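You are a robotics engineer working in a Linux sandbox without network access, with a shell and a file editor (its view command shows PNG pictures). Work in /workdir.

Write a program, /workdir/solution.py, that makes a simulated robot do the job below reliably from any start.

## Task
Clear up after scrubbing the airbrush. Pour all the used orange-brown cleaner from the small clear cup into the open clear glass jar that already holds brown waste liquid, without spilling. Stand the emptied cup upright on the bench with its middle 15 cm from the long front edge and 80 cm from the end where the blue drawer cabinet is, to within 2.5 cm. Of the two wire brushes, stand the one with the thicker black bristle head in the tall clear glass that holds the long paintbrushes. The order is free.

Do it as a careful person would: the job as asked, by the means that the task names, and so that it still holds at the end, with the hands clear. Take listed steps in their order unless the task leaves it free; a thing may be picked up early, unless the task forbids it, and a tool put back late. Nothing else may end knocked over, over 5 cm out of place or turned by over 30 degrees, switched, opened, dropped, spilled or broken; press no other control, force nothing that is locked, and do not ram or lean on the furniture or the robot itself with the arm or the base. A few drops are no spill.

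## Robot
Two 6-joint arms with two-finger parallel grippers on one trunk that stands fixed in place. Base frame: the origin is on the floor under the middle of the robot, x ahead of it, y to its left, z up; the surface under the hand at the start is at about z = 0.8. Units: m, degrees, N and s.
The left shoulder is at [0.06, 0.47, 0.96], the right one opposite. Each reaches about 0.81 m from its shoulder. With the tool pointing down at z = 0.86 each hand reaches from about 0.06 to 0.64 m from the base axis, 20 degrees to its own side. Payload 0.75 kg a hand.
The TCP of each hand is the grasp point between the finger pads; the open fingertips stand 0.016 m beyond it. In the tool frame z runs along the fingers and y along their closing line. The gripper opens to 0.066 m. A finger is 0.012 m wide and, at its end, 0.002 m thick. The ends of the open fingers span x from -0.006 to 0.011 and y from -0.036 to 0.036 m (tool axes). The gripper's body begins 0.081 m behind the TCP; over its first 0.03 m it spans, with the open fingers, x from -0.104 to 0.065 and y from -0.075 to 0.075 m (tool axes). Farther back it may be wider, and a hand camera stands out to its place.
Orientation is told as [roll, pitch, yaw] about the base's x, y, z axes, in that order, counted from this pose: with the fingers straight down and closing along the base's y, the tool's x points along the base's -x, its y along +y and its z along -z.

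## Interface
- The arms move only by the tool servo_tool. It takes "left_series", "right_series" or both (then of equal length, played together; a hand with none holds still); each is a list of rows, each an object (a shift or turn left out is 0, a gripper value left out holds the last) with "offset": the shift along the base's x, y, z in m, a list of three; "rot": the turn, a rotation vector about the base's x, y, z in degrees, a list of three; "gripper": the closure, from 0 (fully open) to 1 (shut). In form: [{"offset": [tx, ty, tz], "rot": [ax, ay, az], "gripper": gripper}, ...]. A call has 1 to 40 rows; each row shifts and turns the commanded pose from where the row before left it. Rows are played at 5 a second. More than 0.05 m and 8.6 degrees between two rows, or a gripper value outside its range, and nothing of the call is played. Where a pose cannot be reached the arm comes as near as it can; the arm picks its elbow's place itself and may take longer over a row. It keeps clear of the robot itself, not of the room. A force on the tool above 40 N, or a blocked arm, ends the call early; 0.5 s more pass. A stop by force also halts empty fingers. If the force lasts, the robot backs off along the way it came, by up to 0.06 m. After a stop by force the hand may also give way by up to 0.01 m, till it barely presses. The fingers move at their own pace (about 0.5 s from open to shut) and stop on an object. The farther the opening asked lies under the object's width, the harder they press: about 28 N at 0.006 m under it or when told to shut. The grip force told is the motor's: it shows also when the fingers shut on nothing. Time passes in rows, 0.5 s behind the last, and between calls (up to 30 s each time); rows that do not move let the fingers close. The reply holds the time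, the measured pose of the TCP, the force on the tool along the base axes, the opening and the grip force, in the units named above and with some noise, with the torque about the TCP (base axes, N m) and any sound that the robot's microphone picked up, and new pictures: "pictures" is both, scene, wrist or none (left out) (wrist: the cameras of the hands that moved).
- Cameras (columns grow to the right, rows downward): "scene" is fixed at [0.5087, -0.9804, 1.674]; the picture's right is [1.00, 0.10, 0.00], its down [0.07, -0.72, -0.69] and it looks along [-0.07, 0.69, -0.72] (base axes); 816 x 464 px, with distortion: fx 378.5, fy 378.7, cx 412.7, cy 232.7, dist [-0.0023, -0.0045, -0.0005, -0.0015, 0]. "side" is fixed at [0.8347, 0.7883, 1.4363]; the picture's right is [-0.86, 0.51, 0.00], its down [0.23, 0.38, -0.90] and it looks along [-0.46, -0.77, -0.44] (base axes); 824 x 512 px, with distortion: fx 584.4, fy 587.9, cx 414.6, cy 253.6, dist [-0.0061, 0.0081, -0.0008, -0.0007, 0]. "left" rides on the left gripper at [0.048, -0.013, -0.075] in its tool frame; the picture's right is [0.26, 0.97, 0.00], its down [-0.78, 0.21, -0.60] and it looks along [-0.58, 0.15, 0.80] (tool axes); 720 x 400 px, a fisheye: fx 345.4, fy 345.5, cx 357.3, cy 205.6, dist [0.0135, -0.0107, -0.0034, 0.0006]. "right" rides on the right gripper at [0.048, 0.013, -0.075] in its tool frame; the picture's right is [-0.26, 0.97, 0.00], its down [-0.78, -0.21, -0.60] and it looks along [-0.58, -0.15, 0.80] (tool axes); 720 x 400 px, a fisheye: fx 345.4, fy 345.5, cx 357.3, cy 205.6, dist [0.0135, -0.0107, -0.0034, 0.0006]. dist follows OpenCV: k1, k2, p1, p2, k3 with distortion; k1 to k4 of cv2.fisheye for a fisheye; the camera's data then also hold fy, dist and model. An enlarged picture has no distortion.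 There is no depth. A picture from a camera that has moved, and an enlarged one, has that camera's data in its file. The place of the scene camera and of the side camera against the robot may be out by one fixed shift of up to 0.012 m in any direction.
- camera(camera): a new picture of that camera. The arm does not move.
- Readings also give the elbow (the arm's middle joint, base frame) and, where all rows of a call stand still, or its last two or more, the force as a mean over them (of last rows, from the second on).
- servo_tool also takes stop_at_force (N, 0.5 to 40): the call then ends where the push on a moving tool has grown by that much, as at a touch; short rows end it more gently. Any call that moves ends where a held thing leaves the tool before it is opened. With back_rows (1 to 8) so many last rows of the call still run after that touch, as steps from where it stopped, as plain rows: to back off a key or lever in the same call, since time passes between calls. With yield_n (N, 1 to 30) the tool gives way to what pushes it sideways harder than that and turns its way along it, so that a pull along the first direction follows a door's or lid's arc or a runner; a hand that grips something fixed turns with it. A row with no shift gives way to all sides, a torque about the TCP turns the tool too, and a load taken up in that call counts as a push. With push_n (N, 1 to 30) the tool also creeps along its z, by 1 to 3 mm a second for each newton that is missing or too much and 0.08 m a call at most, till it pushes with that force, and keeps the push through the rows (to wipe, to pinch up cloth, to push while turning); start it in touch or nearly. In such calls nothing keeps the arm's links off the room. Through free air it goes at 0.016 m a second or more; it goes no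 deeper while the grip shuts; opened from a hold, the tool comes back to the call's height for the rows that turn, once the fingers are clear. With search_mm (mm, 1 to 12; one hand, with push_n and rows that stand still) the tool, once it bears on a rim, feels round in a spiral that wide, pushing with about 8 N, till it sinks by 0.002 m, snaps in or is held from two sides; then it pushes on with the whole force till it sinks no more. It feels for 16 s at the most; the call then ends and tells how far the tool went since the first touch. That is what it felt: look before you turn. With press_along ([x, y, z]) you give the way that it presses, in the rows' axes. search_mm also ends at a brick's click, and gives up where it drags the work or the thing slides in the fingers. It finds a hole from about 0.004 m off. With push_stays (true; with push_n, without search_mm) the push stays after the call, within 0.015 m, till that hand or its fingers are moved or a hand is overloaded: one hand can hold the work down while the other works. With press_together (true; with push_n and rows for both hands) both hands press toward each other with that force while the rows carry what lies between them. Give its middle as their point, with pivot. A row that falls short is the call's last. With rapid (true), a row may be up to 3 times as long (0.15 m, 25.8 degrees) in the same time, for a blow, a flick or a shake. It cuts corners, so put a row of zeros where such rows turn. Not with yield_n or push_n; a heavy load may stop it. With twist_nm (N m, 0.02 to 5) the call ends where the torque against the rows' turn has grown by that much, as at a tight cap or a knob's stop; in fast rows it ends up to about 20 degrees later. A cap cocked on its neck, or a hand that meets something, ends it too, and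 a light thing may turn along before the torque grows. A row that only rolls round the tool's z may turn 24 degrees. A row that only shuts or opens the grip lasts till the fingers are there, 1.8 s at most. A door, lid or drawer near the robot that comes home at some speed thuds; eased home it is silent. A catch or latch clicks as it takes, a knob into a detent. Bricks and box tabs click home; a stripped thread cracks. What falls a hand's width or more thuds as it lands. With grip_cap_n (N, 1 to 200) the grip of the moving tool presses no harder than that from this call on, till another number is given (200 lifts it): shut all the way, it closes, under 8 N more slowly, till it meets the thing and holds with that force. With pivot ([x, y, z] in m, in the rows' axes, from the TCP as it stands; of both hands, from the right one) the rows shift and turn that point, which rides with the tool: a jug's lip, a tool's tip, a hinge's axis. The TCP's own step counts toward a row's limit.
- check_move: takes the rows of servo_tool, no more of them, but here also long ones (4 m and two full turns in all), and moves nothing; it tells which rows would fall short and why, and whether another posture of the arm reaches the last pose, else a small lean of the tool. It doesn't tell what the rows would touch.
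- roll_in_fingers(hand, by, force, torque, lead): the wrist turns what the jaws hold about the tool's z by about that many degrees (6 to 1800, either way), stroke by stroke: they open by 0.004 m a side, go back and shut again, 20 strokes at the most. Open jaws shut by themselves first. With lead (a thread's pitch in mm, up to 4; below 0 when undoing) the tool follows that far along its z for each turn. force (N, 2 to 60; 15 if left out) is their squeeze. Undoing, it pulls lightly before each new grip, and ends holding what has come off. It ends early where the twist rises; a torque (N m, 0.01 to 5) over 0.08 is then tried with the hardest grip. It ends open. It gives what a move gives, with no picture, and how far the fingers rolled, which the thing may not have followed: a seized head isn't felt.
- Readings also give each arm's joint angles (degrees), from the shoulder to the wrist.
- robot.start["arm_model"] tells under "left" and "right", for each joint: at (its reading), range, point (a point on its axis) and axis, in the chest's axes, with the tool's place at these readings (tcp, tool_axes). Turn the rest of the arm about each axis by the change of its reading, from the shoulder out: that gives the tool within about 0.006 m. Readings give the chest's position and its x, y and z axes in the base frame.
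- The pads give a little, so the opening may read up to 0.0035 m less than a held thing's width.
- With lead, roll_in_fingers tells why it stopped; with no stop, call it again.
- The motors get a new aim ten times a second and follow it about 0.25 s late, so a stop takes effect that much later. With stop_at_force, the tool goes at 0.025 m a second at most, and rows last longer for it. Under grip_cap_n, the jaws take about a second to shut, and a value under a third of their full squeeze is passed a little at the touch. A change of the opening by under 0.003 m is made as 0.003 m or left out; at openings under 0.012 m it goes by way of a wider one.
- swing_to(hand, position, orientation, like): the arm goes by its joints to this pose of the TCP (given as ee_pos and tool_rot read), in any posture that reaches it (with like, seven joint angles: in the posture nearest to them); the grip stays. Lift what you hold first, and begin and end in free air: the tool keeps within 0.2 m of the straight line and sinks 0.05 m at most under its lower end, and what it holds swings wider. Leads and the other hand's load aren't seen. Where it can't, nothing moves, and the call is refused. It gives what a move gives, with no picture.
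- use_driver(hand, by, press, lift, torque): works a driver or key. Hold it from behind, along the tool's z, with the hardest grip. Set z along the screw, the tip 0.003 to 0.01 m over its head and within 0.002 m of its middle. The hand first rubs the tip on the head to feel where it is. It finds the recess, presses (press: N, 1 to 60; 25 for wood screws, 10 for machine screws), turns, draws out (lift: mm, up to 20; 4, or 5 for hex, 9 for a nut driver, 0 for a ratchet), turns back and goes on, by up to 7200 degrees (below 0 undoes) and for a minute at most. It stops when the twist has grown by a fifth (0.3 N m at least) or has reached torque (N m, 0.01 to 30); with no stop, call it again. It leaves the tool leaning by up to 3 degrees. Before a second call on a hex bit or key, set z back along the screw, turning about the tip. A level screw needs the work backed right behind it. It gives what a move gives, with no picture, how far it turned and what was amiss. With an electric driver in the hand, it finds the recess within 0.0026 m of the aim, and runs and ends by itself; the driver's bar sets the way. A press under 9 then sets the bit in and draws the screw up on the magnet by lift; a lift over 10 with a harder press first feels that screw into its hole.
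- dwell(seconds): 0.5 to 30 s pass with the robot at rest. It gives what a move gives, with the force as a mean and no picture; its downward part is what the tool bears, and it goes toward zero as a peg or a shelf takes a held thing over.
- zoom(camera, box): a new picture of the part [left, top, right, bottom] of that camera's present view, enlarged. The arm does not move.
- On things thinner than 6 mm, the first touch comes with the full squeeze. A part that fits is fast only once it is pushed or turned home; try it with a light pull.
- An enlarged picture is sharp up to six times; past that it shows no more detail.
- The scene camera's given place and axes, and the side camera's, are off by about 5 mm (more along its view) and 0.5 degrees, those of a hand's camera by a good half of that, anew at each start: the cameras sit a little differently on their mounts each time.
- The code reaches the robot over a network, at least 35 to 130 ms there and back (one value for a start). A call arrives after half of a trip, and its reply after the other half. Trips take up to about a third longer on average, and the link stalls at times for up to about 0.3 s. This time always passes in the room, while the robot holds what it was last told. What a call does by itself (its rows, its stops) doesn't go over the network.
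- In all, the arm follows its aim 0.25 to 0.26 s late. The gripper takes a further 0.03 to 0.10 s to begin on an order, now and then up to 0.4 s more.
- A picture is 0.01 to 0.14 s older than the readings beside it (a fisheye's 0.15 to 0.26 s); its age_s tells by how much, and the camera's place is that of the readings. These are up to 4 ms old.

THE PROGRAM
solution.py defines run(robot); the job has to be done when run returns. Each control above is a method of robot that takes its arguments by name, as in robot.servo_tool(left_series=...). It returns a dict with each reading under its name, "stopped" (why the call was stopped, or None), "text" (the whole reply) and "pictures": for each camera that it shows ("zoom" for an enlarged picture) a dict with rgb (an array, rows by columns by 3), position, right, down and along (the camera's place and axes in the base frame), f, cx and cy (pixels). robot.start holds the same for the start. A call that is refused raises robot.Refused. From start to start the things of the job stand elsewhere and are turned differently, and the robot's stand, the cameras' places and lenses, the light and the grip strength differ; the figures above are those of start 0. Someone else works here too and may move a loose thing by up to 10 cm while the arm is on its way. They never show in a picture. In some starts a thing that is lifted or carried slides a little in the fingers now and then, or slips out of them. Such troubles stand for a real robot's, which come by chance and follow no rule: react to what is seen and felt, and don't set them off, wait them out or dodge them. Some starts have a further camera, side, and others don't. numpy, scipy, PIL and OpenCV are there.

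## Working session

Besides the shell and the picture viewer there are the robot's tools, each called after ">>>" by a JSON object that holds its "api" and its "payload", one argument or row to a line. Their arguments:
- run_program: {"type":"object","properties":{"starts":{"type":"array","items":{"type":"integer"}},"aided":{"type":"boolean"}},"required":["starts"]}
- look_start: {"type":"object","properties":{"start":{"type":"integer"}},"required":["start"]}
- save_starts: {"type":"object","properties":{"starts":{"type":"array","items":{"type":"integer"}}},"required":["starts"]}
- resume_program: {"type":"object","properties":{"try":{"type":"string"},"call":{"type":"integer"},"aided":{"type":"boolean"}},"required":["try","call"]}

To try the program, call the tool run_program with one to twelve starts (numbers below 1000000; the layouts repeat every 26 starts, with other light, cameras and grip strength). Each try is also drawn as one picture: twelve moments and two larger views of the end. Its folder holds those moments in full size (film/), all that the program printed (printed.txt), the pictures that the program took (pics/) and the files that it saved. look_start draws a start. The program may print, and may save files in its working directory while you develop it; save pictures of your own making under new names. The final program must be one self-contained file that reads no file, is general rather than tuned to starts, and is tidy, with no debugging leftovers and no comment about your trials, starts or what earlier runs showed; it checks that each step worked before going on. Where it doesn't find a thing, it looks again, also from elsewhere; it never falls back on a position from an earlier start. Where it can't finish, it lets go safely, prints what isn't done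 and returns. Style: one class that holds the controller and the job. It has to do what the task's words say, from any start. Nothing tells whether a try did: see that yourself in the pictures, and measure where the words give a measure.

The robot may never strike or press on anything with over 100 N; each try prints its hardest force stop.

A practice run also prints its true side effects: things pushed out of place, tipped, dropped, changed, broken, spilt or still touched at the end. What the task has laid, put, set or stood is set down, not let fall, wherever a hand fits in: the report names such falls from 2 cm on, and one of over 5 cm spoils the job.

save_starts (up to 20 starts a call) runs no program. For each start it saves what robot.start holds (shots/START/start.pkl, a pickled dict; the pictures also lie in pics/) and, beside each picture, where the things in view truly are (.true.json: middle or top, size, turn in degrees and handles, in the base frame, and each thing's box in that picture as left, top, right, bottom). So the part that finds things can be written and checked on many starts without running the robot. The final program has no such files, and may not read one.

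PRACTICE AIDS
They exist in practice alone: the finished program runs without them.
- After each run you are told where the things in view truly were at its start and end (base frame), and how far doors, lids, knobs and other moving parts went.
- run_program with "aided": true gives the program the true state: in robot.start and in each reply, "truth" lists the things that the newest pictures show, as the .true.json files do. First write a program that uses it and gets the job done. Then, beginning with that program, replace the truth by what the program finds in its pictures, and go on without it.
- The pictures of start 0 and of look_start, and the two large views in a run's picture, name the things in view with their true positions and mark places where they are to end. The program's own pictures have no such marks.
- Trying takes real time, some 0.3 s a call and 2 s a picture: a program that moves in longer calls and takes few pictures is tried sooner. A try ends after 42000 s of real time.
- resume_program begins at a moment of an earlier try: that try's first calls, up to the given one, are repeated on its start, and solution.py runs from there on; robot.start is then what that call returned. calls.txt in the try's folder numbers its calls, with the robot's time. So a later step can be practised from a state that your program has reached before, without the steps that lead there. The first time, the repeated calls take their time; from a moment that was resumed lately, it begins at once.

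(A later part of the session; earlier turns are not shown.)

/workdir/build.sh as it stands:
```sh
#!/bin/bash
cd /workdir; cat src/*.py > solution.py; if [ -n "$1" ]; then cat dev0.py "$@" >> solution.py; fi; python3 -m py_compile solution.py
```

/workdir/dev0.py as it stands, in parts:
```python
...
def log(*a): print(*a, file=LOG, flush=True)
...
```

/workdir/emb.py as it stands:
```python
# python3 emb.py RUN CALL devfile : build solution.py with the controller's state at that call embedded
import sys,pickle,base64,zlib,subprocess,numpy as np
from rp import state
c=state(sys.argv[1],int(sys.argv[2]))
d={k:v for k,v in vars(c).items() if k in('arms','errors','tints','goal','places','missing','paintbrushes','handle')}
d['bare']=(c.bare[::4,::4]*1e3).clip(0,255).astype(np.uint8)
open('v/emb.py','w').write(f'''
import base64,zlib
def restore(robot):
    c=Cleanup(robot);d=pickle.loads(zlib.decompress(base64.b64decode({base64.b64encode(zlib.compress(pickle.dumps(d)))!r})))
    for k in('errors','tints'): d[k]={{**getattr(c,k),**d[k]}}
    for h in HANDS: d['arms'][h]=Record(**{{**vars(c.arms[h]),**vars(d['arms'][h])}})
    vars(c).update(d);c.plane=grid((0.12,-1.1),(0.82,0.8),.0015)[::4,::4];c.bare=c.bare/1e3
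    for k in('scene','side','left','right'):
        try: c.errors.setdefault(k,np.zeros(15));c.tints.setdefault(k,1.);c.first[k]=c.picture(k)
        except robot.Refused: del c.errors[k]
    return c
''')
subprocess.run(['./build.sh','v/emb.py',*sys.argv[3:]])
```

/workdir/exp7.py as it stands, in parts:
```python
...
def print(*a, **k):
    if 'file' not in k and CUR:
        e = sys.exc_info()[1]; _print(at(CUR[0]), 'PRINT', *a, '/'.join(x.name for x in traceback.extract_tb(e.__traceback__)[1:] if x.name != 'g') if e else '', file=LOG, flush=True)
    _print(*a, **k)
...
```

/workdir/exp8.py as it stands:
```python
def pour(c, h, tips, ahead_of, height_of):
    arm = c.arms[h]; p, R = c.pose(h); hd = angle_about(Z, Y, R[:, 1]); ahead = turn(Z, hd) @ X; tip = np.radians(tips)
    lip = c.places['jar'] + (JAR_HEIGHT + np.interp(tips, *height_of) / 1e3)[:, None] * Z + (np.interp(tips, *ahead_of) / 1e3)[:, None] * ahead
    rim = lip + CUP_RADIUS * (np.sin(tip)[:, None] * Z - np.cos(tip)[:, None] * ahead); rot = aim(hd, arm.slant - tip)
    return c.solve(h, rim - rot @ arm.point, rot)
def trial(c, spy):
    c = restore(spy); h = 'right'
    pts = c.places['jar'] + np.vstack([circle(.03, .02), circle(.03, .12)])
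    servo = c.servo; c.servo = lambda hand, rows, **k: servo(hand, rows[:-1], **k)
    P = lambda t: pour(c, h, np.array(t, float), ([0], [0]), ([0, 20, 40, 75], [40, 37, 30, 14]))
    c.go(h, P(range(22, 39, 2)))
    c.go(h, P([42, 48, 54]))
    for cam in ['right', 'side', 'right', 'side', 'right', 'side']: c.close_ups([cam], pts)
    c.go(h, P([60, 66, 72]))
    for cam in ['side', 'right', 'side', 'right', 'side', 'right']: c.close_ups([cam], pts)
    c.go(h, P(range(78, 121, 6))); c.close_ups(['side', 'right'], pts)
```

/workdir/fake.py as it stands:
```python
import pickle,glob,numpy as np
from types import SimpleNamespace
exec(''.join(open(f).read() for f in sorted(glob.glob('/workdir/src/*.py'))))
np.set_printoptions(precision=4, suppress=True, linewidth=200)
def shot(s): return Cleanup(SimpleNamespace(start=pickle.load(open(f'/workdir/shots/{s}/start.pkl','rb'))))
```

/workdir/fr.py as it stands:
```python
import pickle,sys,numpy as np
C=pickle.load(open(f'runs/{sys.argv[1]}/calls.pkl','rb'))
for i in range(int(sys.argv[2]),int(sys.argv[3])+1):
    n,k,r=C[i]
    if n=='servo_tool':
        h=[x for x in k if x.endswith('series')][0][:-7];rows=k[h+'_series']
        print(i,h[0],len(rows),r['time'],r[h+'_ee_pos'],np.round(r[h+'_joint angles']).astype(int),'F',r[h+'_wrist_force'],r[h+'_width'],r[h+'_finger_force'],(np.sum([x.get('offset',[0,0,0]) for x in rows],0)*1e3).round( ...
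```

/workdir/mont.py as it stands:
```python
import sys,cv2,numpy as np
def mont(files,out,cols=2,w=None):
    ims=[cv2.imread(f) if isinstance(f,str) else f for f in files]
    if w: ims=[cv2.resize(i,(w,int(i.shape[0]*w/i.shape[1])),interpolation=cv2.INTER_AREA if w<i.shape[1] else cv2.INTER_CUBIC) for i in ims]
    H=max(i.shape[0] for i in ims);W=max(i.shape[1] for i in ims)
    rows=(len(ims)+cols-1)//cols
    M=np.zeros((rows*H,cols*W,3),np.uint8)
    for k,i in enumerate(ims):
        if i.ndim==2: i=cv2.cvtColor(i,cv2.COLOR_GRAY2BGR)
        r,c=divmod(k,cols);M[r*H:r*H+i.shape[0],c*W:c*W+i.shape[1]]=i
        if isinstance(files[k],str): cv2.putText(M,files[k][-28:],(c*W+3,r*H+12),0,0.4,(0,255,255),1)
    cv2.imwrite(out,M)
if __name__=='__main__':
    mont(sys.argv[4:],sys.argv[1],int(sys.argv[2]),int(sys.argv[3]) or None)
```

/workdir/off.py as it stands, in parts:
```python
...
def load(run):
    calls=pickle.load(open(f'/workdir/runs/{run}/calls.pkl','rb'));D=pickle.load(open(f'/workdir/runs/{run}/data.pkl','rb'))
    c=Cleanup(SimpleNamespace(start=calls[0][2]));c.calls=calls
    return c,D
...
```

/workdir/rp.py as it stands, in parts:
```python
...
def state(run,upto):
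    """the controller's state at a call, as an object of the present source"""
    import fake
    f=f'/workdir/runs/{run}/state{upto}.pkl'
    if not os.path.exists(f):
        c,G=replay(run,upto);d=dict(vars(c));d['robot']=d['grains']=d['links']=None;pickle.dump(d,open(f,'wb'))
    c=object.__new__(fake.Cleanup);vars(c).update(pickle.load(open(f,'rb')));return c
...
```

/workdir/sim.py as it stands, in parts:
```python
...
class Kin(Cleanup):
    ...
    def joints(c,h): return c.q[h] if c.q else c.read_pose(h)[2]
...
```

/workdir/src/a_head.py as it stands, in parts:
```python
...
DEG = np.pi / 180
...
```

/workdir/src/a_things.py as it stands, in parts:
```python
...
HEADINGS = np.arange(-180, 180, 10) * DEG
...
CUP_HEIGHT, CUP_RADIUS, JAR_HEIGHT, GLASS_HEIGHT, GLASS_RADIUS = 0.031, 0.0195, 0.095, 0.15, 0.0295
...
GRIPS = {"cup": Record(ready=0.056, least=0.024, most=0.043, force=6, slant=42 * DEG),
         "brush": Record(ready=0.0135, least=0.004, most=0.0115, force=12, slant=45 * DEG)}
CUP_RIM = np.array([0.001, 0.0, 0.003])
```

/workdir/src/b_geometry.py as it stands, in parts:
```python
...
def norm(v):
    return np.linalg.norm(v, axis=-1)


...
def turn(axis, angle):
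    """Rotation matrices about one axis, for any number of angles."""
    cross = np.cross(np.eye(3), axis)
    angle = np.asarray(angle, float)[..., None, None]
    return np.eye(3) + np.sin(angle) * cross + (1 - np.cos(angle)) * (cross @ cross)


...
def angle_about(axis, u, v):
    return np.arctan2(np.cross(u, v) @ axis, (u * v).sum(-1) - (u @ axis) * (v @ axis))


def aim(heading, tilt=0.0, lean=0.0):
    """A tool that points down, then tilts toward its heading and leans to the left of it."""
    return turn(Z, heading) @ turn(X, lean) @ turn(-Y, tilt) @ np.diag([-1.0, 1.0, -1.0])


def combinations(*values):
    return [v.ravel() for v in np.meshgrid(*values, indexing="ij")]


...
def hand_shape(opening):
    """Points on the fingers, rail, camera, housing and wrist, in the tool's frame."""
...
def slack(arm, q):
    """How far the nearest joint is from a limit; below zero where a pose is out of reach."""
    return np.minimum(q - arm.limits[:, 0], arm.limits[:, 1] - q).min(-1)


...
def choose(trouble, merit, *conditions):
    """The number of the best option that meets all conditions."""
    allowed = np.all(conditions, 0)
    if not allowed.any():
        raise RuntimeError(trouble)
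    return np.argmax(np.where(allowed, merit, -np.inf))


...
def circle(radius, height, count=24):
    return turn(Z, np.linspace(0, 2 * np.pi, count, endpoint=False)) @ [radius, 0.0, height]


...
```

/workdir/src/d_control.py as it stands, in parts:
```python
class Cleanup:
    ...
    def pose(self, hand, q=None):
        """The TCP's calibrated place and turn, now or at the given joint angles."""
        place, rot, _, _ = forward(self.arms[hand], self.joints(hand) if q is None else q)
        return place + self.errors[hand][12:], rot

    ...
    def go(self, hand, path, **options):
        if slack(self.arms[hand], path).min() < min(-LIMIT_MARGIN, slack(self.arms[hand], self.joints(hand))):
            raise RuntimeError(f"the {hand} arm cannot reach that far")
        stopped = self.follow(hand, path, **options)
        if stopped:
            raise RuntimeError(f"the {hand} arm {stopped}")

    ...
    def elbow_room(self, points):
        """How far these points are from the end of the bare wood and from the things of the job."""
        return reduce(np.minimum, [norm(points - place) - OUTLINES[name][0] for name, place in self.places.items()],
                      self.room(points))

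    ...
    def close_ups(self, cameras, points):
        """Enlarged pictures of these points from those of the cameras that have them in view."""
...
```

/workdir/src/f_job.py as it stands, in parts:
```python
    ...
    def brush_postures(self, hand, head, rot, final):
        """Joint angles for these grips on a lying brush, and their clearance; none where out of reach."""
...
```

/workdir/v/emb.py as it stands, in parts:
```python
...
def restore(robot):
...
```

```bash
cd /workdir && cat runs/011_start8/log.txt; tail -22 runs/011_start8/calls.txt | tr '\n' ';'; python3 - <<'EOF'
import glob
from mont import mont
fs=[f for f in sorted(glob.glob('runs/011_start8/pics/*zoom*.png')) if '/000' not in f][1:]
mont([fs[k] for k in (1,6,12,0,7,13)],'v/a.png',3,600)
EOF
```

```text
real 70.0521149635315 cpu 1.336189446
216 355.3 s camera;217 355.4 s camera;218 355.5 s camera;219 355.5 s camera;220 357.9 s servo_tool;221 359.1 s servo_tool;222 359.1 s zoom;223 359.2 s zoom;224 359.3 s zoom;225 359.4 s zoom;226 359.5 s zoom;227 359.6 s zoom;228 360.8 s servo_tool;229 360.8 s zoom;230 360.9 s zoom;231 360.9 s zoom;232 361.0 s zoom;233 361.1 s zoom;234 361.2 s zoom;235 363.4 s servo_tool;236 363.4 s zoom;237 363.5 s zoom;
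```

View /workdir/v/a.png

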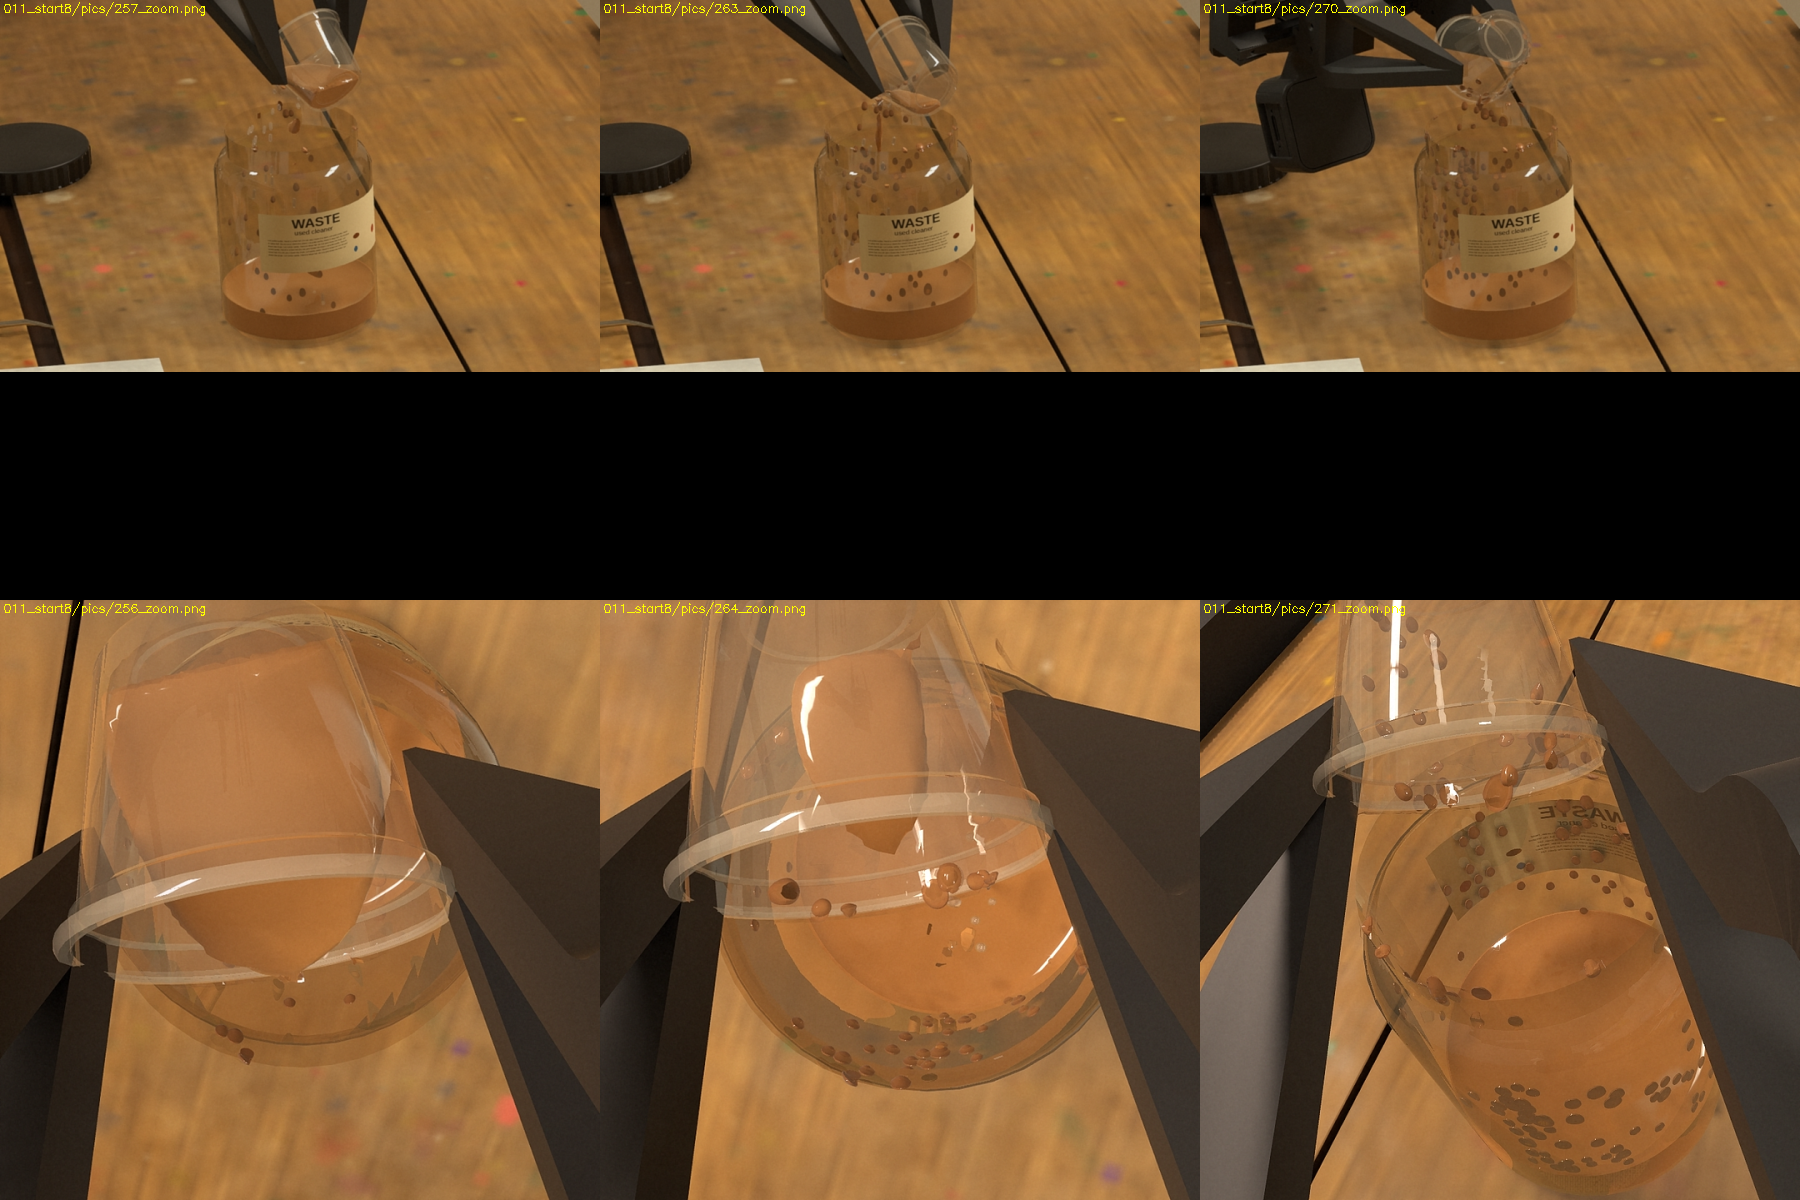

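```bash
cd /workdir && cat > dif.py <<'EOF'
import cv2,numpy as np
def dif(a,b):
    A,B=[np.log(cv2.GaussianBlur(cv2.imread(f).astype(np.float32),(0,0),1.5)+10) for f in(a,b)];D=B-A;D-=cv2.GaussianBlur(D,(0,0),15)
    return (128+D*1200).clip(0,255).astype(np.uint8)
EOF
python3 - <<'EOF'
from dif import *
from mont import mont
p='runs/010_start8/pics/%d_zoom.png'
cv2.imwrite('v/1.png',dif(p%253,p%303));cv2.imwrite('v/2.png',dif(p%254,p%304));mont(['v/1.png','v/2.png'],'v/a.png',2,700)
EOF
```

```text
(no output)
```

View /workdir/v/a.png

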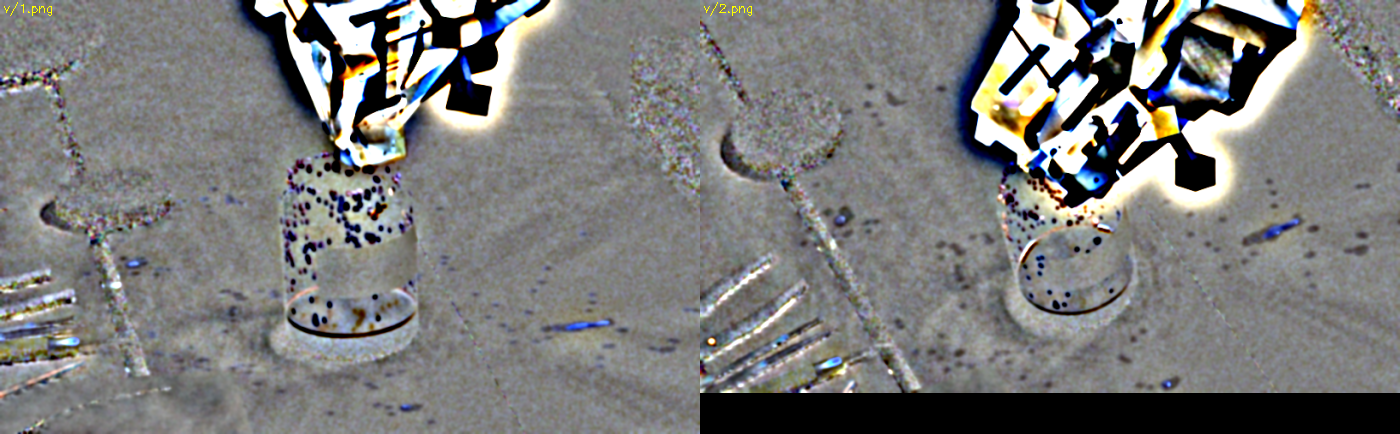

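```bash
cd /workdir && cat > t20.py <<'EOF'
from fake import *
slant=42*DEG
cup=np.vstack([circle(.014+.14*z,z-CUP_HEIGHT,48) for z in np.linspace(0,.028,10)]+[circle(.0197,0,48),circle(.007,-CUP_HEIGHT),circle(0,-CUP_HEIGHT)])
hs=hand_shape(.035)
def gap(P): 
    r=norm(P[...,:2]);return np.hypot(np.maximum(np.abs(r-.029)-.0015,0),np.maximum(P[...,2],0)).min(-1)
for tip in range(0,125,10):
    t=tip*DEG;rot=aim(0.,slant-t);o=[]
    for a in (0,.004,.008,.012,.016):
        for h in np.arange(.05,-.03,-.001):
            rim=np.array([a,0,h])+CUP_RADIUS*(np.sin(t)*Z-np.cos(t)*X)
            g1=gap(rim+cup@turn(Y,t).T);g2=gap(rim+(hs-CUP_RIM)@rot.T)
            if min(g1,g2)<.005: break
        o.append(f'{h*1e3+1:4.0f}{"c" if g1<g2 else "h"}')
    print(tip,*o)
EOF
python3 t20.py; grep -h "cup in hand\|examine jar right" runs/009_start{4,5,7,8,9,10}/log.txt | cut -c1-170
```

```text
0   37c   37c   36c   24c   14h
10   33c   32c   31c   30c   10h
20   30c   29c   27c   26c   23c
30   27c   26c   24c   22c   19c
40   25c   23c   20c   18c   15c
50   21c   19c   17c   14c   10c
60   16c   16c   13c    9c    5c
70   11c   11c    8c    4c   -2c
80    5c    5c    3c   -2c   -4h
90   -0c   -0c   -3c   -5h   -4h
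100   -4c   -5h   -5h   -4h   -4h
110   -4h   -4h   -4h   -4h   -3c
120   -1h   -2h   -2h   -2h   -1c
[199 t337] cup in hand [2.5 1.  2.5] 40 0.63 floor 0.33 [12. -5. 14.] tilt 2 z [0.846, 0.879] w 0.0369
[207 t349] cup in hand [2.5 0.  2. ] 36 0.65 floor 0.43 [ 9. -0. 16.] tilt 2 z [0.925, 0.958] w 0.0364
[209 t349] examine jar right [-1.  2.] -> [-0.  2.] : sc [-1.  3.] 0.57 | le [ 1. -2.] 0.56
[215 t356] examine jar right [-0.  2.] -> [-1.  2.] : sc [-2.  3.] 0.60 | ri [-2.  2.] 0.55 | le [ 2. -3.] 0.55
[224 t384] cup in hand [3.  0.5 1.5] 36 0.55 floor 0.82 [10.  1. 16.] tilt 3 z [0.916, 0.95] w 0.0364
[232 t397] cup in hand [3.  0.5 1. ] 36 0.59 floor 0.85 [10. -2. 15.] tilt 3 z [0.813, 0.848] w 0.0364
[259 t435] cup in hand [-1.5  1.5 -1. ] 41 0.56 floor 0.30 [ 6.  7. 12.] tilt 4 z [0.84, 0.875] w 0.0344
[267 t446] cup in hand [-2.5  1.   0.5] 42 0.47 floor 0.24 [10.  5.  7.] tilt 3 z [0.929, 0.964] w 0.0344
[270 t446] examine jar right [-2. -3.] -> [-2. -3.] : sc [-2.  4.] 0.45 | ri [-2. -5.] 0.35 | le [ 1. -8.] 0.57
[276 t453] examine jar right [-2. -3.] -> [-1. -4.] : sc [-3. -3.] 0.53 | ri [-1. -4.] 0.44 | le [ 1. -8.] 0.54
[285 t480] cup in hand [ 0.   1.  -3.5] 35 0.39 floor 0.73 [10.  5.  8.] tilt 2 z [0.915, 0.949] w 0.0344
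[290 t487] cup in hand [ 1.  1. -4.] 34 0.46 floor 0.65 [ 9.  5. 10.] tilt 7 z [0.812, 0.849] w 0.0344
[194 t325] cup in hand [3.  0.  3.5] 40 0.61 floor 0.38 [13. -3. 14.] tilt 1 z [0.837, 0.869] w 0.0371
[202 t337] cup in hand [3.  0.  3.5] 40 0.62 floor 0.35 [11. -1. 16.] tilt 2 z [0.926, 0.959] w 0.0371
[205 t337] examine jar right [0. 4.] -> [1. 1.] : sc [1. 1.] 0.58 | ri [0. 2.] 0.44 | le [ 4. -5.] 0.55
[211 t344] examine jar right [1. 1.] -> [1. 1.] : sc [1. 2.] 0.57 | ri [1. 1.] 0.45 | le [ 3. -4.] 0.50
[220 t372] cup in hand [3.  0.  3.5] 40 0.48 floor 0.89 [11. -2. 15.] tilt 3 z [0.917, 0.951] w 0.0371
[227 t382] cup in hand [3.5 0.5 0.5] 39 0.55 floor 0.85 [13. -2. 12.] tilt 2 z [0.815, 0.848] w 0.0363
[197 t336] cup in hand [-1.   0.5  0.5] 41 0.62 floor 0.36 [10.  1. 11.] tilt 2 z [0.84, 0.873] w 0.0356
[205 t348] cup in hand [-1.   0.5  2. ] 40 0.55 floor 0.31 [10. -1. 11.] tilt 1 z [0.926, 0.959] w 0.0356
[208 t348] examine jar right [3. 1.] -> [ 2. -1.] : sc [2. 0.] 0.61 | ri [ 2. -1.] 0.47 | le [ 5. -3.] 0.54
[215 t355] examine jar right [ 2. -1.] -> [3. 0.] : sc [2. 1.] 0.61 | ri [ 3. -0.] 0.58 | le [ 5. -3.] 0.54
[224 t382] cup in hand [-0.5  1.   0.5] 42 0.48 floor 0.86 [10. -1. 11.] tilt 3 z [0.92, 0.954] w 0.0356
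[229 t390] cup in hand [ 1.   1.  -3.5] 34 0.53 floor 0.56 [11.  1. 11.] tilt 2 z [0.812, 0.845] w 0.0356
[199 t327] cup in hand [1. 0. 2.] 40 0.62 floor 0.34 [15. -2.  7.] tilt 1 z [0.836, 0.869] w 0.0348
[207 t338] cup in hand [-2.  -0.5  0.5] 37 0.53 floor 0.29 [ 9. -3.  7.] tilt 2 z [0.933, 0.966] w 0.0336
[210 t338] examine jar right [4. 3.] -> [4. 3.] : sc [7. 9.] 0.58 | ri [4. 2.] 0.50 | le [ 5. -3.] 0.54
[216 t345] examine jar right [4. 3.] -> [3. 3.] : sc [3. 3.] 0.66 | ri [3. 3.] 0.60 | le [ 5. -3.] 0.56
[225 t372] cup in hand [-0.5  0.5 -5. ] 33 0.55 floor 0.86 [ 7. -4.  8.] tilt 3 z [0.92, 0.954] w 0.0332
[231 t380] cup in hand [-0.5  1.  -5.5] 33 0.56 floor 0.81 [10. -2.  6.] tilt 3 z [0.815, 0.848] w 0.0332
[253 t418] cup in hand [1.5 0.  2.5] 39 0.65 floor 0.37 [ 8. -7. 14.] tilt 1 z [0.841, 0.873] w 0.0361
[261 t430] cup in hand [1.  0.  2.5] 40 0.67 floor 0.37 [15. -2.  9.] tilt 2 z [0.924, 0.957] w 0.0361
[264 t430] examine jar right [-5.  5.] -> [-5.  3.] : sc [-6.  3.] 0.70 | ri [-6.  3.] 0.54 | le [-3.  3.] 0.63
[269 t435] examine jar right [-5.  3.] -> [-6.  4.] : sc [-6.  4.] 0.69 | ri [-6.  4.] 0.61 | le [-3.  2.] 0.63
[278 t462] cup in hand [1.5 0.5 1. ] 39 0.57 floor 0.68 [15. -2. 10.] tilt 1 z [0.922, 0.954] w 0.0361
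[284 t473] cup in hand [1.5 0.5 2. ] 40 0.64 floor 0.75 [ 7. -2. 17.] tilt 3 z [0.813, 0.847] w 0.0361
```

```bash
cd /workdir && python3 - <<'EOF'
s=open('exp8.py').read();s=s[:s.index('def trial')]+'''def trial(c, spy):
    c = restore(spy); h = 'right'
    pts = c.places['jar'] + circle(.17, 0)
    LOW = ([0], [8]), ([0, 20, 30, 40, 50, 60, 70, 80, 90, 120], [40, 32, 26, 21, 17, 13, 8, 4, 2, 3])
    P = lambda t, w=LOW: pour(c, h, np.array(t, float), *w)
    c.go(h, P([21, 22, 23, 24])); c.close_ups(['scene', 'side'], pts)
    exec(VARIANT)
    c.robot.dwell(seconds=1); c.close_ups(['side', 'right'], c.places['jar'] + np.vstack([circle(.03, .06), circle(.03, .12)]))
    c.go(h, P(range(114, 23, -6)), chunk=30); c.close_ups(['scene', 'side'], pts)
'''
open('exp8.py','w').write(s)
EOF
echo 'VARIANT="c.go(h, P(np.arange(30, 121, 7)), chunk=30)"' > v/var.py; python3 emb.py 009_start8 215 exp8.py v/var.py
cat > dd.py <<'EOF'
import sys,glob
from dif import *
from mont import mont
o=[]
for r in sys.argv[1:]:
    fs=sorted(glob.glob(f'runs/{r}*/pics/*zoom*.png'))[-6:]
    cv2.imwrite(f'v/d{r}a.png',dif(fs[0],fs[4]));cv2.imwrite(f'v/d{r}b.png',dif(fs[1],fs[5]));o+=[f'v/d{r}a.png',f'v/d{r}b.png',fs[2]]
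I=[cv2.resize(cv2.imread(f),(660,390),interpolation=cv2.INTER_AREA) for f in o]
cv2.imwrite('v/a.png',np.vstack([np.hstack(I[k:k+3]) for k in range(0,len(I),3)]))
EOF
```

```text
(no output)
```

>>> {"api": "resume_program", "payload": {
  "try": "009_start8",
  "call": 215
}}

```text
start 8: the program ran to its end; ended at 366 s after 14 calls; force stops 0; side effects: cleaner cup is still touched; picture: runs/012_start8/film.png
truly, at the start (base frame, m): small plastic cup middle [0.617, -0.152, 0.816], turned -90.0 degrees; waste jar middle [0.427, -0.275, 0.847], turned -162.0 degrees; front bench strip top [0.33, -0.15, 0.8], turned -90.0 degrees; big cleaning brush middle [0.362, -0.05, 0.804], turned -90.0 degrees; tall glass middle [0.307, 0.138, 0.875], turned 57.0 degrees; art brush middle [0.287, 0.135, 0.924], turned 151.0 degrees; art brush middle [0.287, 0.147, 0.926], turned 155.0 degrees; art brush middle [0.301, 0.159, 0.926], turned 107.0 degrees; art brush middle [0.312, 0.158, 0.926], turned 75.0 degrees; airbrush handle middle [0.557, -0.076, 0.806], turned -6.0 degrees
truly, at the end (base frame, m): small plastic cup middle [0.421, -0.262, 0.92], turned 179.0 degrees; waste jar middle [0.427, -0.275, 0.847], turned -162.0 degrees; front bench strip top [0.33, -0.15, 0.8], turned -90.0 degrees; tall glass middle [0.307, 0.138, 0.875], turned 57.0 degrees; small cleaning brush middle [0.574, -0.217, 0.803], turned -51.0 degrees; wooden clay tool middle [0.624, -0.299, 0.805], turned -94.0 degrees; steel pick middle [0.631, -0.317, 0.803], turned -85.0 degrees; sculpting spatula middle [0.639, -0.327, 0.802], turned -84.0 degrees; airbrush handle middle [0.557, -0.076, 0.806], turned -6.0 degrees; blue paintbrush middle [0.639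, -0.236, 0.803], turned -57.0 degrees; pliers handle middle [0.654, -0.348, 0.806], turned to -0.0 degrees (shut 0.0, open 28.0); waste jar cap middle [0.53, -0.49, 0.806], turned -90.0 degrees; paper towel middle [0.625, -0.131, 0.803], its own corners [[0.5, 0.006, 0.8], [0.497, -0.248, 0.8], [0.749, -0.277, 0.8], [0.744, -0.01, 0.833]], 100% lying open; airbrush body middle [0.606, -0.097, 0.808], turned 101.0 degrees; pliers middle [0.647, -0.363, 0.805], turned -73.0 degrees; makeup sponge middle [0.688, -0.254, 0.806]
truly, parts that move: pliers handle turns from 0 (shut) to 28 (open) degrees: -0 at the start, -0 to -0 on the way, -0 at the end
```

```bash
cd /workdir; ls runs | tail -3; cat runs/012_start8/log.txt; python3 dd.py 012
```

```text
010_start8
011_start8
012_start8
real 56.69535732269287 cpu 0.969812203
```

View /workdir/v/a.png

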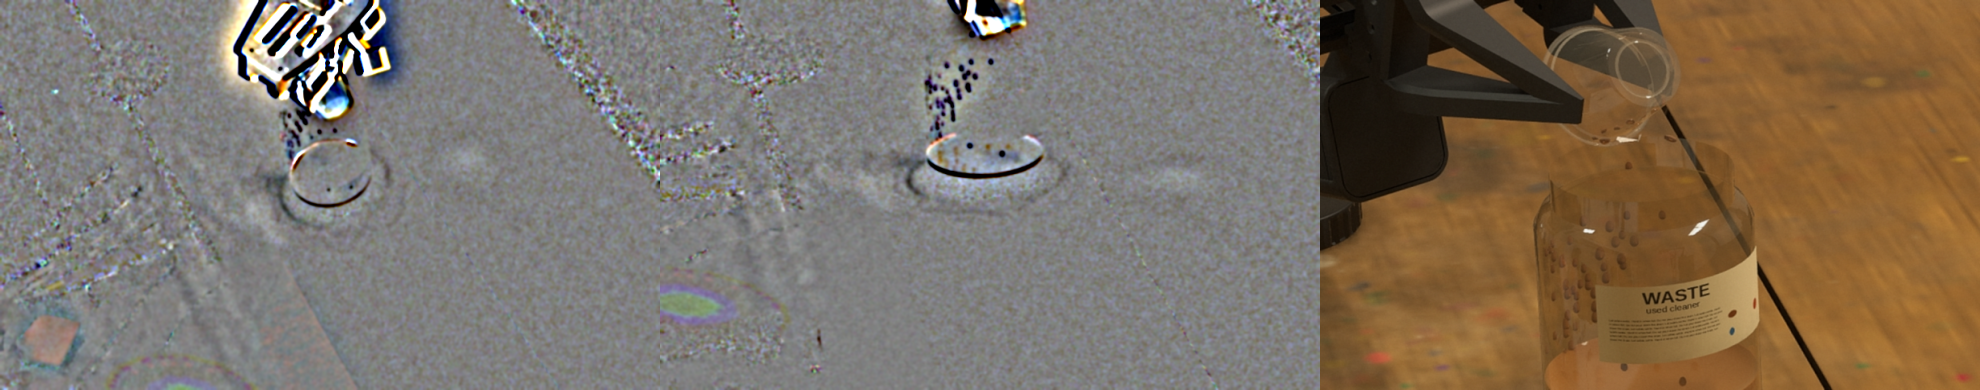

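```bash
cd /workdir && grep -n "STOP\|PRINT" runs/009_start1/log.txt | cut -c1-260 | head -12; N=$(grep -m1 STOP runs/009_start1/log.txt | awk '{print $3}'); python3 fr.py 009_start1 $((N-3)) $((N+22)) | cut -c1-170; cat > t21.py <<'EOF'
from rp import state
from fake import *
c=state('009_start16',93);print(c.places,c.handle,c.goal)
hand='right';inserter='left';self=c
arm, (here, rot) = self.arms[hand], self.pose(hand)
spots = self.plane[::20, ::20].reshape(-1, 3)
spots = spots[(self.elbow_room(spots) > 0.04) & (norm(spots - here) < 0.35)]
spot, heading = combinations(range(len(spots)), HEADINGS[::2])
head, handle = spots[spot], turn(Z, heading) @ X
rots = turn(Z, heading - angle_about(Z, X, rot @ (arm.load[-1] - arm.load[0]))) @ rot
q, gap = self.brush_postures(hand, head, rots, False)
sl, sg = self.brush_postures(inserter, head, aim(heading, GRIPS["brush"].slant), True)
er=self.elbow_room(head + 0.08 * handle)
print(rot,len(spots),(gap>.008).sum(),(sg>.008).sum(),((gap>.008)&(sg>.008)).sum())
for k in np.flatnonzero((gap>.008)&(sg>.008)): print(head[k],round(heading[k]/DEG),round(gap[k],3),round(sg[k],3),round(er[k],3),(q[k]/DEG).round(),(sl[k]/DEG).round())
EOF
python3 t21.py | tail -30
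```

```text
11:   STOP call 80 stopped in row 3 (right hand): the force on the tool passed its limit at 40 N (the readings are from after the stop); the commanded pose is now the measured one
13:[80 t169] PRINT Trouble: the right arm stopped in row 3 (right hand): the force on the tool passed its limit at 40 N (the readings are from after the stop); the commanded pose is now the measured one. stand_brush/take_brush/move/go
19:   STOP call 88 stopped in row 3 (right hand): the force on the tool passed its limit at 40 N (the readings are from after the stop); the commanded pose is now the measured one
21:[88 t180] PRINT Trouble: the right arm stopped in row 3 (right hand): the force on the tool passed its limit at 40 N (the readings are from after the stop); the commanded pose is now the measured one. stand_brush/take_brush/move/go
46:   STOP call 116 stopped in row 4 (right hand): the force on the tool passed its limit at 40 N (the readings are from after the stop); the commanded pose is now the measured one
48:[116 t214] PRINT Trouble: the right arm stopped in row 4 (right hand): the force on the tool passed its limit at 40 N (the readings are from after the stop); the commanded pose is now the measured one. stand_brush/lay_brush/travel/go
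52:[122 t216] PRINT Trouble: there is no clear way into the glass. stand_brush/plan_way_in
56:[128 t219] PRINT Trouble: there is no clear way into the glass. stand_brush/plan_way_in
60:[134 t222] PRINT Trouble: there is no clear way into the glass. stand_brush/plan_way_in
124:[211 t350] PRINT Not done: standing the brush in the glass. 
79 r 3 167.4 [0.4293, 0.0026, 0.8775] [  55   57    0   33   -8   86 -122] F [-0.3, -1.3, -3.9] 0.04 0.1 [-1.8  0.5 17.5] 
80 r 3 168.8 [0.4291, 0.003, 0.8777] [  55   56    0   34   -8   85 -121] F [-7.8, -12.3, -2.1] 0.04 0.0 [ 0.9  1.3 12.5] STOP
81 l 2 171.4 [0.2964, 0.477, 1.1263] [-14 -15   0  95  15 112 -69] F [-0.9, 0.2, 4.5] 0.066 0.0 [ 5.6 -0.1 -5.8] 
84 r 8 175.2 [0.4275, 0.0005, 0.8696] [  55   56    0   35   -8   84 -121] F [9.0, 13.3, 0.5] 0.04 0.0 [0. 0. 0.] 
85 r 3 176.4 [0.4296, 0.0024, 0.8759] [  54   56    0   34   -8   84 -121] F [-1.6, -1.5, -8.0] 0.04 0.0 [ 4.2  2.5 21.9] 
88 r 3 179.9 [0.4303, 0.0046, 0.894] [  55   55    0   33   -8   86 -121] F [2.4, 2.6, 1.7] 0.04 0.2 [-0.8  2.2 13.8] STOP
89 l 2 182.5 [0.2957, 0.4767, 1.1261] [-14 -15   0  96  15 112 -68] F [6.3, 2.6, -0.9] 0.066 0.1 [-3.2 -0.9  4.4] 
92 r 8 186.3 [0.4281, 0.0014, 0.8812] [  55   55    0   36   -8   84 -121] F [14.5, 19.4, 0.2] 0.04 0.0 [0. 0. 0.] 
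93 r 2 187.4 [0.4304, 0.0036, 0.8901] [  55   55    0   34   -8   85 -121] F [-5.4, -7.4, -4.5] 0.04 0.0 [2.2 2.4 6.3] 
96 r 2 190.1 [0.4308, 0.0033, 0.8903] [  54   55    0   34   -8   85 -121] F [-13.0, -16.8, -2.3] 0.04 0.0 [  0.3  -2.2 -13.6] 
100 r 8 192.7 [0.4397, 0.0007, 0.8447] [  54   57    0   39   -8   78 -120] F [2.3, 4.8, 6.2] 0.04 0.1 [  8.   -3.4 -52.8] 
101 r 2 193.8 [0.4379, -0.0009, 0.8364] [  54   58    0   38   -8   78 -120] F [-19.3, -28.5, -0.6] 0.04 0.1 [-2.1  2.2 -3.9] 
102 r 2 194.7 [0.4379, 0.0035, 0.8403] [  54   58    0   38   -8   78 -120] F [-3.1, -5.4, -0.9] 0.04 0.1 [ 1.8  5.9 14.2] 
{'jar': array([ 0.3551, -0.2444,  0.8   ]), 'glass': array([0.3985, 0.0692, 0.8   ]), 'cup': array([ 0.6214, -0.1095,  0.8   ])} [-0.9996  0.0279  0.    ] [ 0.3438 -0.108   0.8   ]
[[-0.6965 -0.1804  0.6945]
 [-0.1288  0.9836  0.1263]
 [-0.7059 -0.0015 -0.7083]] 171 280 570 20
[0.27 0.16 0.8 ] -100 0.013 0.027 0.059 [ 69.  48.  75.  30.  15. -37.] [  33.   18.  135.   84.   41. -141.]
[0.27 0.19 0.8 ] -100 0.013 0.027 0.06 [ 70.  53.  64.  20.  20. -26.] [  28.   17.  139.   82.   43. -144.]
[0.27 0.22 0.8 ] -100 0.013 0.027 0.057 [ 71.  60.  50.  14.  27. -19.] [  22.   15.  141.   78.   45. -147.]
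[0.3  0.16 0.8 ] -120 0.013 0.027 0.067 [ 72.  50.  71. -28.  18.  35.] [  29.   27.  118.   59.   56. -135.]
[0.3  0.19 0.8 ] -120 0.013 0.027 0.063 [ 73.  55.  59. -23.  23.  30.] [  25.   25.  121.   57.   57. -138.]
[0.3  0.19 0.8 ] -100 0.008 0.027 0.087 [ 67.  55.  59.  23.  23. -31.] [  25.   19.  133.   76.   45. -140.]
[0.3  0.22 0.8 ] -120 0.013 0.027 0.062 [ 74.  63.  43. -18.  31.  25.] [  20.   24.  124.   55.   58. -141.]
[0.3  0.22 0.8 ] -100 0.013 0.027 0.086 [ 68.  63.  43.  16.  30. -23.] [  20.   18.  135.   73.   47. -143.]
[ 0.33 -0.11  0.8 ] 0 0.019 0.025 0.087 [  41.   54.   61.   28.  101. -143.] [ 79.  66.  38. -47.  72.  92.]
[ 0.33 -0.08  0.8 ] -20 0.027 0.025 0.092 [  40.   50.   69.   38.   88. -132.] [ 76.  47.  76. -57.  44.  94.]
[ 0.33 -0.05  0.8 ] -40 0.018 0.026 0.106 [  40.   45.   80.   47.   72. -122.] [ 70.  37.  96. -75.  21.  96.]
[ 0.33 -0.05  0.8 ] -20 0.027 0.025 0.093 [  42.   54.   61.   39.   90. -127.] [ 75.  42.  86. -62.  41. 100.]
[ 0.33 -0.02  0.8 ] -40 0.021 0.016 0.107 [  43.   48.   73.   47.   73. -118.] [ 69.  33. 104. -86.  20. 107.]
[0.33 0.16 0.8 ] -140 0.013 0.027 0.074 [ 74.  55.  59. -44.  34.  63.] [  28.   36.   98.   44.   72. -136.]
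[0.33 0.19 0.8 ] -140 0.026 0.027 0.07 [ 74.  64.  42. -37.  41.  56.] [  25.   35.  101.   42.   73. -139.]
[0.33 0.19 0.8 ] -120 0.009 0.027 0.087 [ 70.  58.  54. -16.  25.  22.] [  23.   28.  114.   54.   60. -136.]
[ 0.36 -0.11  0.8 ] -20 0.012 0.027 0.063 [  35.   51.   67.   35.   91. -134.] [ 73.  54.  62. -51.  47.  84.]
[ 0.36 -0.08  0.8 ] -40 0.013 0.027 0.077 [  35.   46.   78.   45.   76. -124.] [ 68.  43.  85. -62.  22.  80.]
[ 0.36 -0.08  0.8 ] -20 0.027 0.027 0.063 [  38.   55.   59.   37.   93. -130.] [ 73.  48.  73. -56.  43.  90.]
[ 0.36 -0.05  0.8 ] -20 0.027 0.025 0.064 [  40.   60.   50.   38.   96. -125.] [ 71.  44.  83. -61.  39.  96.]
```

```bash
cd /workdir; sed -n 8,50p runs/009_start16/log.txt | cut -c1-170; cat >> t21.py <<'EOF'
ease = np.minimum(slack(arm, q), slack(self.arms[inserter], sl))
merit = (np.minimum(gap, 0.02) + 2 * np.clip(sg, -0.02, 0.02) + 0.05 * np.clip(ease, 0, 0.3)
                 + 0.2 * np.minimum(self.elbow_room(head), 0.07) - 0.02 * norm(head - here) - 0.002 * norm(q - self.joints(hand)))
k = choose("there is no room to lay the brush down", merit, gap > 0.008, er > 0.02);print('chosen',head[k],heading[k]/DEG,sg[k])
print(c.brush_postures('left',head[k],aim(heading[k]+np.arange(-30,31,5)*DEG,45*DEG),True)[1])
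c.places['brush']=head[k]
print(c.brush_postures('left',head[k],aim(heading[k]+np.arange(-30,31,5)*DEG,45*DEG),True)[1])
EOF
python3 t21.py | tail -3
```

```text
[66 t88] likely brush 17 [287.  51.] 0.23 | 17 [152.  61.] 0.38 | 17 [ 354. -259.] 0.24 | 17 [ 2. -6.] 0.43 | 17 [ 245. -240.] 0.34 | 17 [253. 312.] 0.27
[69 t88] examine brush None [ 2. -6.] -> [ 4. -4.] : sc [ 5. -9.] 0.81 | ri [ 2. -3.] 0.78 | le [8. 0.] 0.49
     wire -2
[83 t170] examine brush right [ 4. -4.] -> [ 3. -5.] : sc [ 5. -8.] 0.76 | ri [ 3. -5.] 0.84 | le [8. 1.] 0.40
     wire -2
[87 t173] examine brush right [ 3. -5.] -> [ 4. -5.] : sc [  4. -10.] 0.66 | ri [ 4. -5.] 0.84 | le [1. 1.] 0.36
     wire -2
[93 t186] seized right brush [ 33.   6. -13.] tilt 90 z [0.837, 0.847] w 0.0073
[104 t211] release right [29. -3. -7.] tilt 90 z [0.803, 0.813] w 0.0073
[110 t217] examine brush right [ 1. -5.] -> [ 5. -6.] : sc [ 7. -9.] 0.77 | ri [ 5. -6.] 0.83 | le [ 7. -7.] 0.79
     wire -4
[126 t241] examine brush right [ 5. -6.] -> [ 6. -6.] : sc [ 7. -8.] 0.76 | ri [ 6. -6.] 0.74 | le [ 7. -6.] 0.77
     wire -4
[130 t243] examine brush right [ 6. -6.] -> [ 7. -6.] : sc [ 8. -9.] 0.70 | ri [ 6. -6.] 0.72 | le [ 7. -6.] 0.77
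     wire -4
[135 t255] seized right brush [-25.   4.  13.] tilt 90 z [0.834, 0.843] w 0.0078
[139 t262] release right [-26.   4.  13.] tilt 90 z [0.801, 0.811] w 0.0078
[145 t269] examine brush right [ 7. -3.] -> [ 6. -5.] : sc [ 7. -8.] 0.73 | ri [ 5. -5.] 0.76 | le [ 7. -6.] 0.76
     wire -3
[156 t278] examine brush right [ 6. -5.] -> [ 6. -5.] : sc [ 6. -8.] 0.72 | ri [ 6. -5.] 0.75 | le [ 7. -6.] 0.75
     wire -3
[162 t283] examine brush right [ 6. -5.] -> [ 5. -5.] : sc [ 7. -9.] 0.66 | ri [ 5. -4.] 0.75 | le [ 7. -5.] 0.74
     wire -3
[168 t295] seized right brush [-25.   4.  12.] tilt 90 z [0.832, 0.844] w 0.0076
[172 t302] release right [-26.   4.  12.] tilt 90 z [0.798, 0.811] w 0.0076
[178 t309] examine brush right [ 6. -5.] -> [ 5. -5.] : sc [ 8. -8.] 0.71 | ri [ 5. -5.] 0.74 | le [ 6. -5.] 0.76
     wire -3
[178 t309] PRINT Trouble: the brush is not in the hand. stand_brush/insist
[189 t320] examine brush right [ 5. -5.] -> [ 6. -5.] : sc [ 8. -8.] 0.71 | ri [ 6. -5.] 0.75 | le [ 7. -6.] 0.76
     wire -3
[195 t325] examine brush right [ 6. -5.] -> [ 5. -5.] : sc [ 5. -6.] 0.64 | ri [ 5. -5.] 0.73 | le [ 7. -4.] 0.71
     wire -3
[200 t337] seized right brush [-27.   4.  13.] tilt 91 z [0.832, 0.845] w 0.0076
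[205 t345] release right [-28.   4.  12.] tilt 91 z [0.799, 0.812] w 0.0076
[211 t352] examine brush right [ 5. -7.] -> [ 6. -5.] : sc [ 7. -8.] 0.73 | ri [ 6. -5.] 0.74 | le [ 7. -6.] 0.74
     wire -3
[227 t378] examine brush left [ 6. -5.] -> [ 7. -6.] : sc [ 8. -8.] 0.71 | ri [ 6. -4.] 0.68 | le [ 6. -6.] 0.73
     wire -2
[233 t382] examine brush left [ 7. -6.] -> [ 6. -5.] : sc [ 7. -8.] 0.68 | ri [ 5. -4.] 0.60 | le [ 6. -5.] 0.74
     wire -2
[241 t396] seized left brush [-27.   4.  15.] tilt 91 z [0.833, 0.846] w 0.0076
[247 t407] release left [-29.   7.  18.] tilt 90 z [0.799, 0.812] w 0.0076
[253 t414] examine brush left [ 2. -5.] -> [ 6. -5.] : sc [ 7. -7.] 0.72 | ri [ 6. -2.] 0.81 | le [ 6. -5.] 0.80
chosen [ 0.33 -0.08  0.8 ] -20.0 0.024951378709642508
[-1.      0.0265  0.0265  0.0265  0.0265  0.025   0.025   0.025   0.025   0.0249  0.0249  0.025   0.025 ]
[-1.      0.0079  0.0078  0.0076  0.0075  0.0073  0.0072  0.0071  0.007   0.007   0.0069  0.0069  0.0068]
```

```bash
cd /workdir && grep -h "brush in hand\|release.*z \[0.8[3-9]\|seized.*brush" runs/009_start{4,7,9}/log.txt | cut -c1-150; N=$(grep "brush in hand" runs/009_start4/log.txt | head -1 | tr -d '[' | awk '{print $1}'); python3 rp.py 009_start4 $((N-3)) $((N+8))
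```

```text
[93 t188] seized right brush [-28.   1.  11.] tilt 89 z [0.836, 0.846] w 0.0079
[135 t254] seized left brush [-20.   1.  43.] tilt 90 z [0.837, 0.85] w 0.0075
[149 t268] brush in hand [ 0.2 -0.  18.2] 45 [-24.   6.  44.] tilt 166 z [0.971, 1.069] w 0.0075
[155 t274] brush in hand [ 0.2 -0.  18.2] 45 [-23.   6.  45.] tilt 166 z [0.96, 1.058] w 0.0075
[160 t283] release left [-26.   3.  42.] tilt 172 z [0.864, 0.962] w 0.0075
[93 t186] seized left brush [-30.   2.   8.] tilt 89 z [0.836, 0.845] w 0.0078
[129 t239] seized left brush [-23.   1.  42.] tilt 90 z [0.837, 0.846] w 0.0078
[143 t253] brush in hand [ 0.2  0.  18.2] 45 [-21.   2.  42.] tilt 169 z [0.975, 1.073] w 0.0078
[149 t261] brush in hand [ 0.2  0.  18.2] 45 [-20.   2.  42.] tilt 172 z [0.967, 1.065] w 0.0078
[157 t274] release left [-21.   2.  42.] tilt 166 z [0.861, 0.958] w 0.0078
[97 t189] seized left brush [-33.   2.   7.] tilt 89 z [0.84, 0.85] w 0.0076
[136 t244] seized left brush [-27.  -1.  46.] tilt 90 z [0.841, 0.85] w 0.0076
[150 t259] brush in hand [ 0.2  0.  18.2] 45 [-27.   1.  43.] tilt 171 z [0.963, 1.061] w 0.0076
[156 t265] brush in hand [ 0.2  0.  18.2] 45 [-28.   2.  44.] tilt 172 z [0.962, 1.06] w 0.0076
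[163 t276] release left [-27.   2.  44.] tilt 166 z [0.858, 0.955] w 0.0076
[(146, 'scene', 'zoom'), (147, 'right', 'zoom'), (148, 'left', 'zoom'), (149, 'left', 'zoom'), (152, 'scene', 'zoom'), (153, 'right', 'zoom'), (154, 'left', 'zoom'), (155, 'left', 'zoom')]
```

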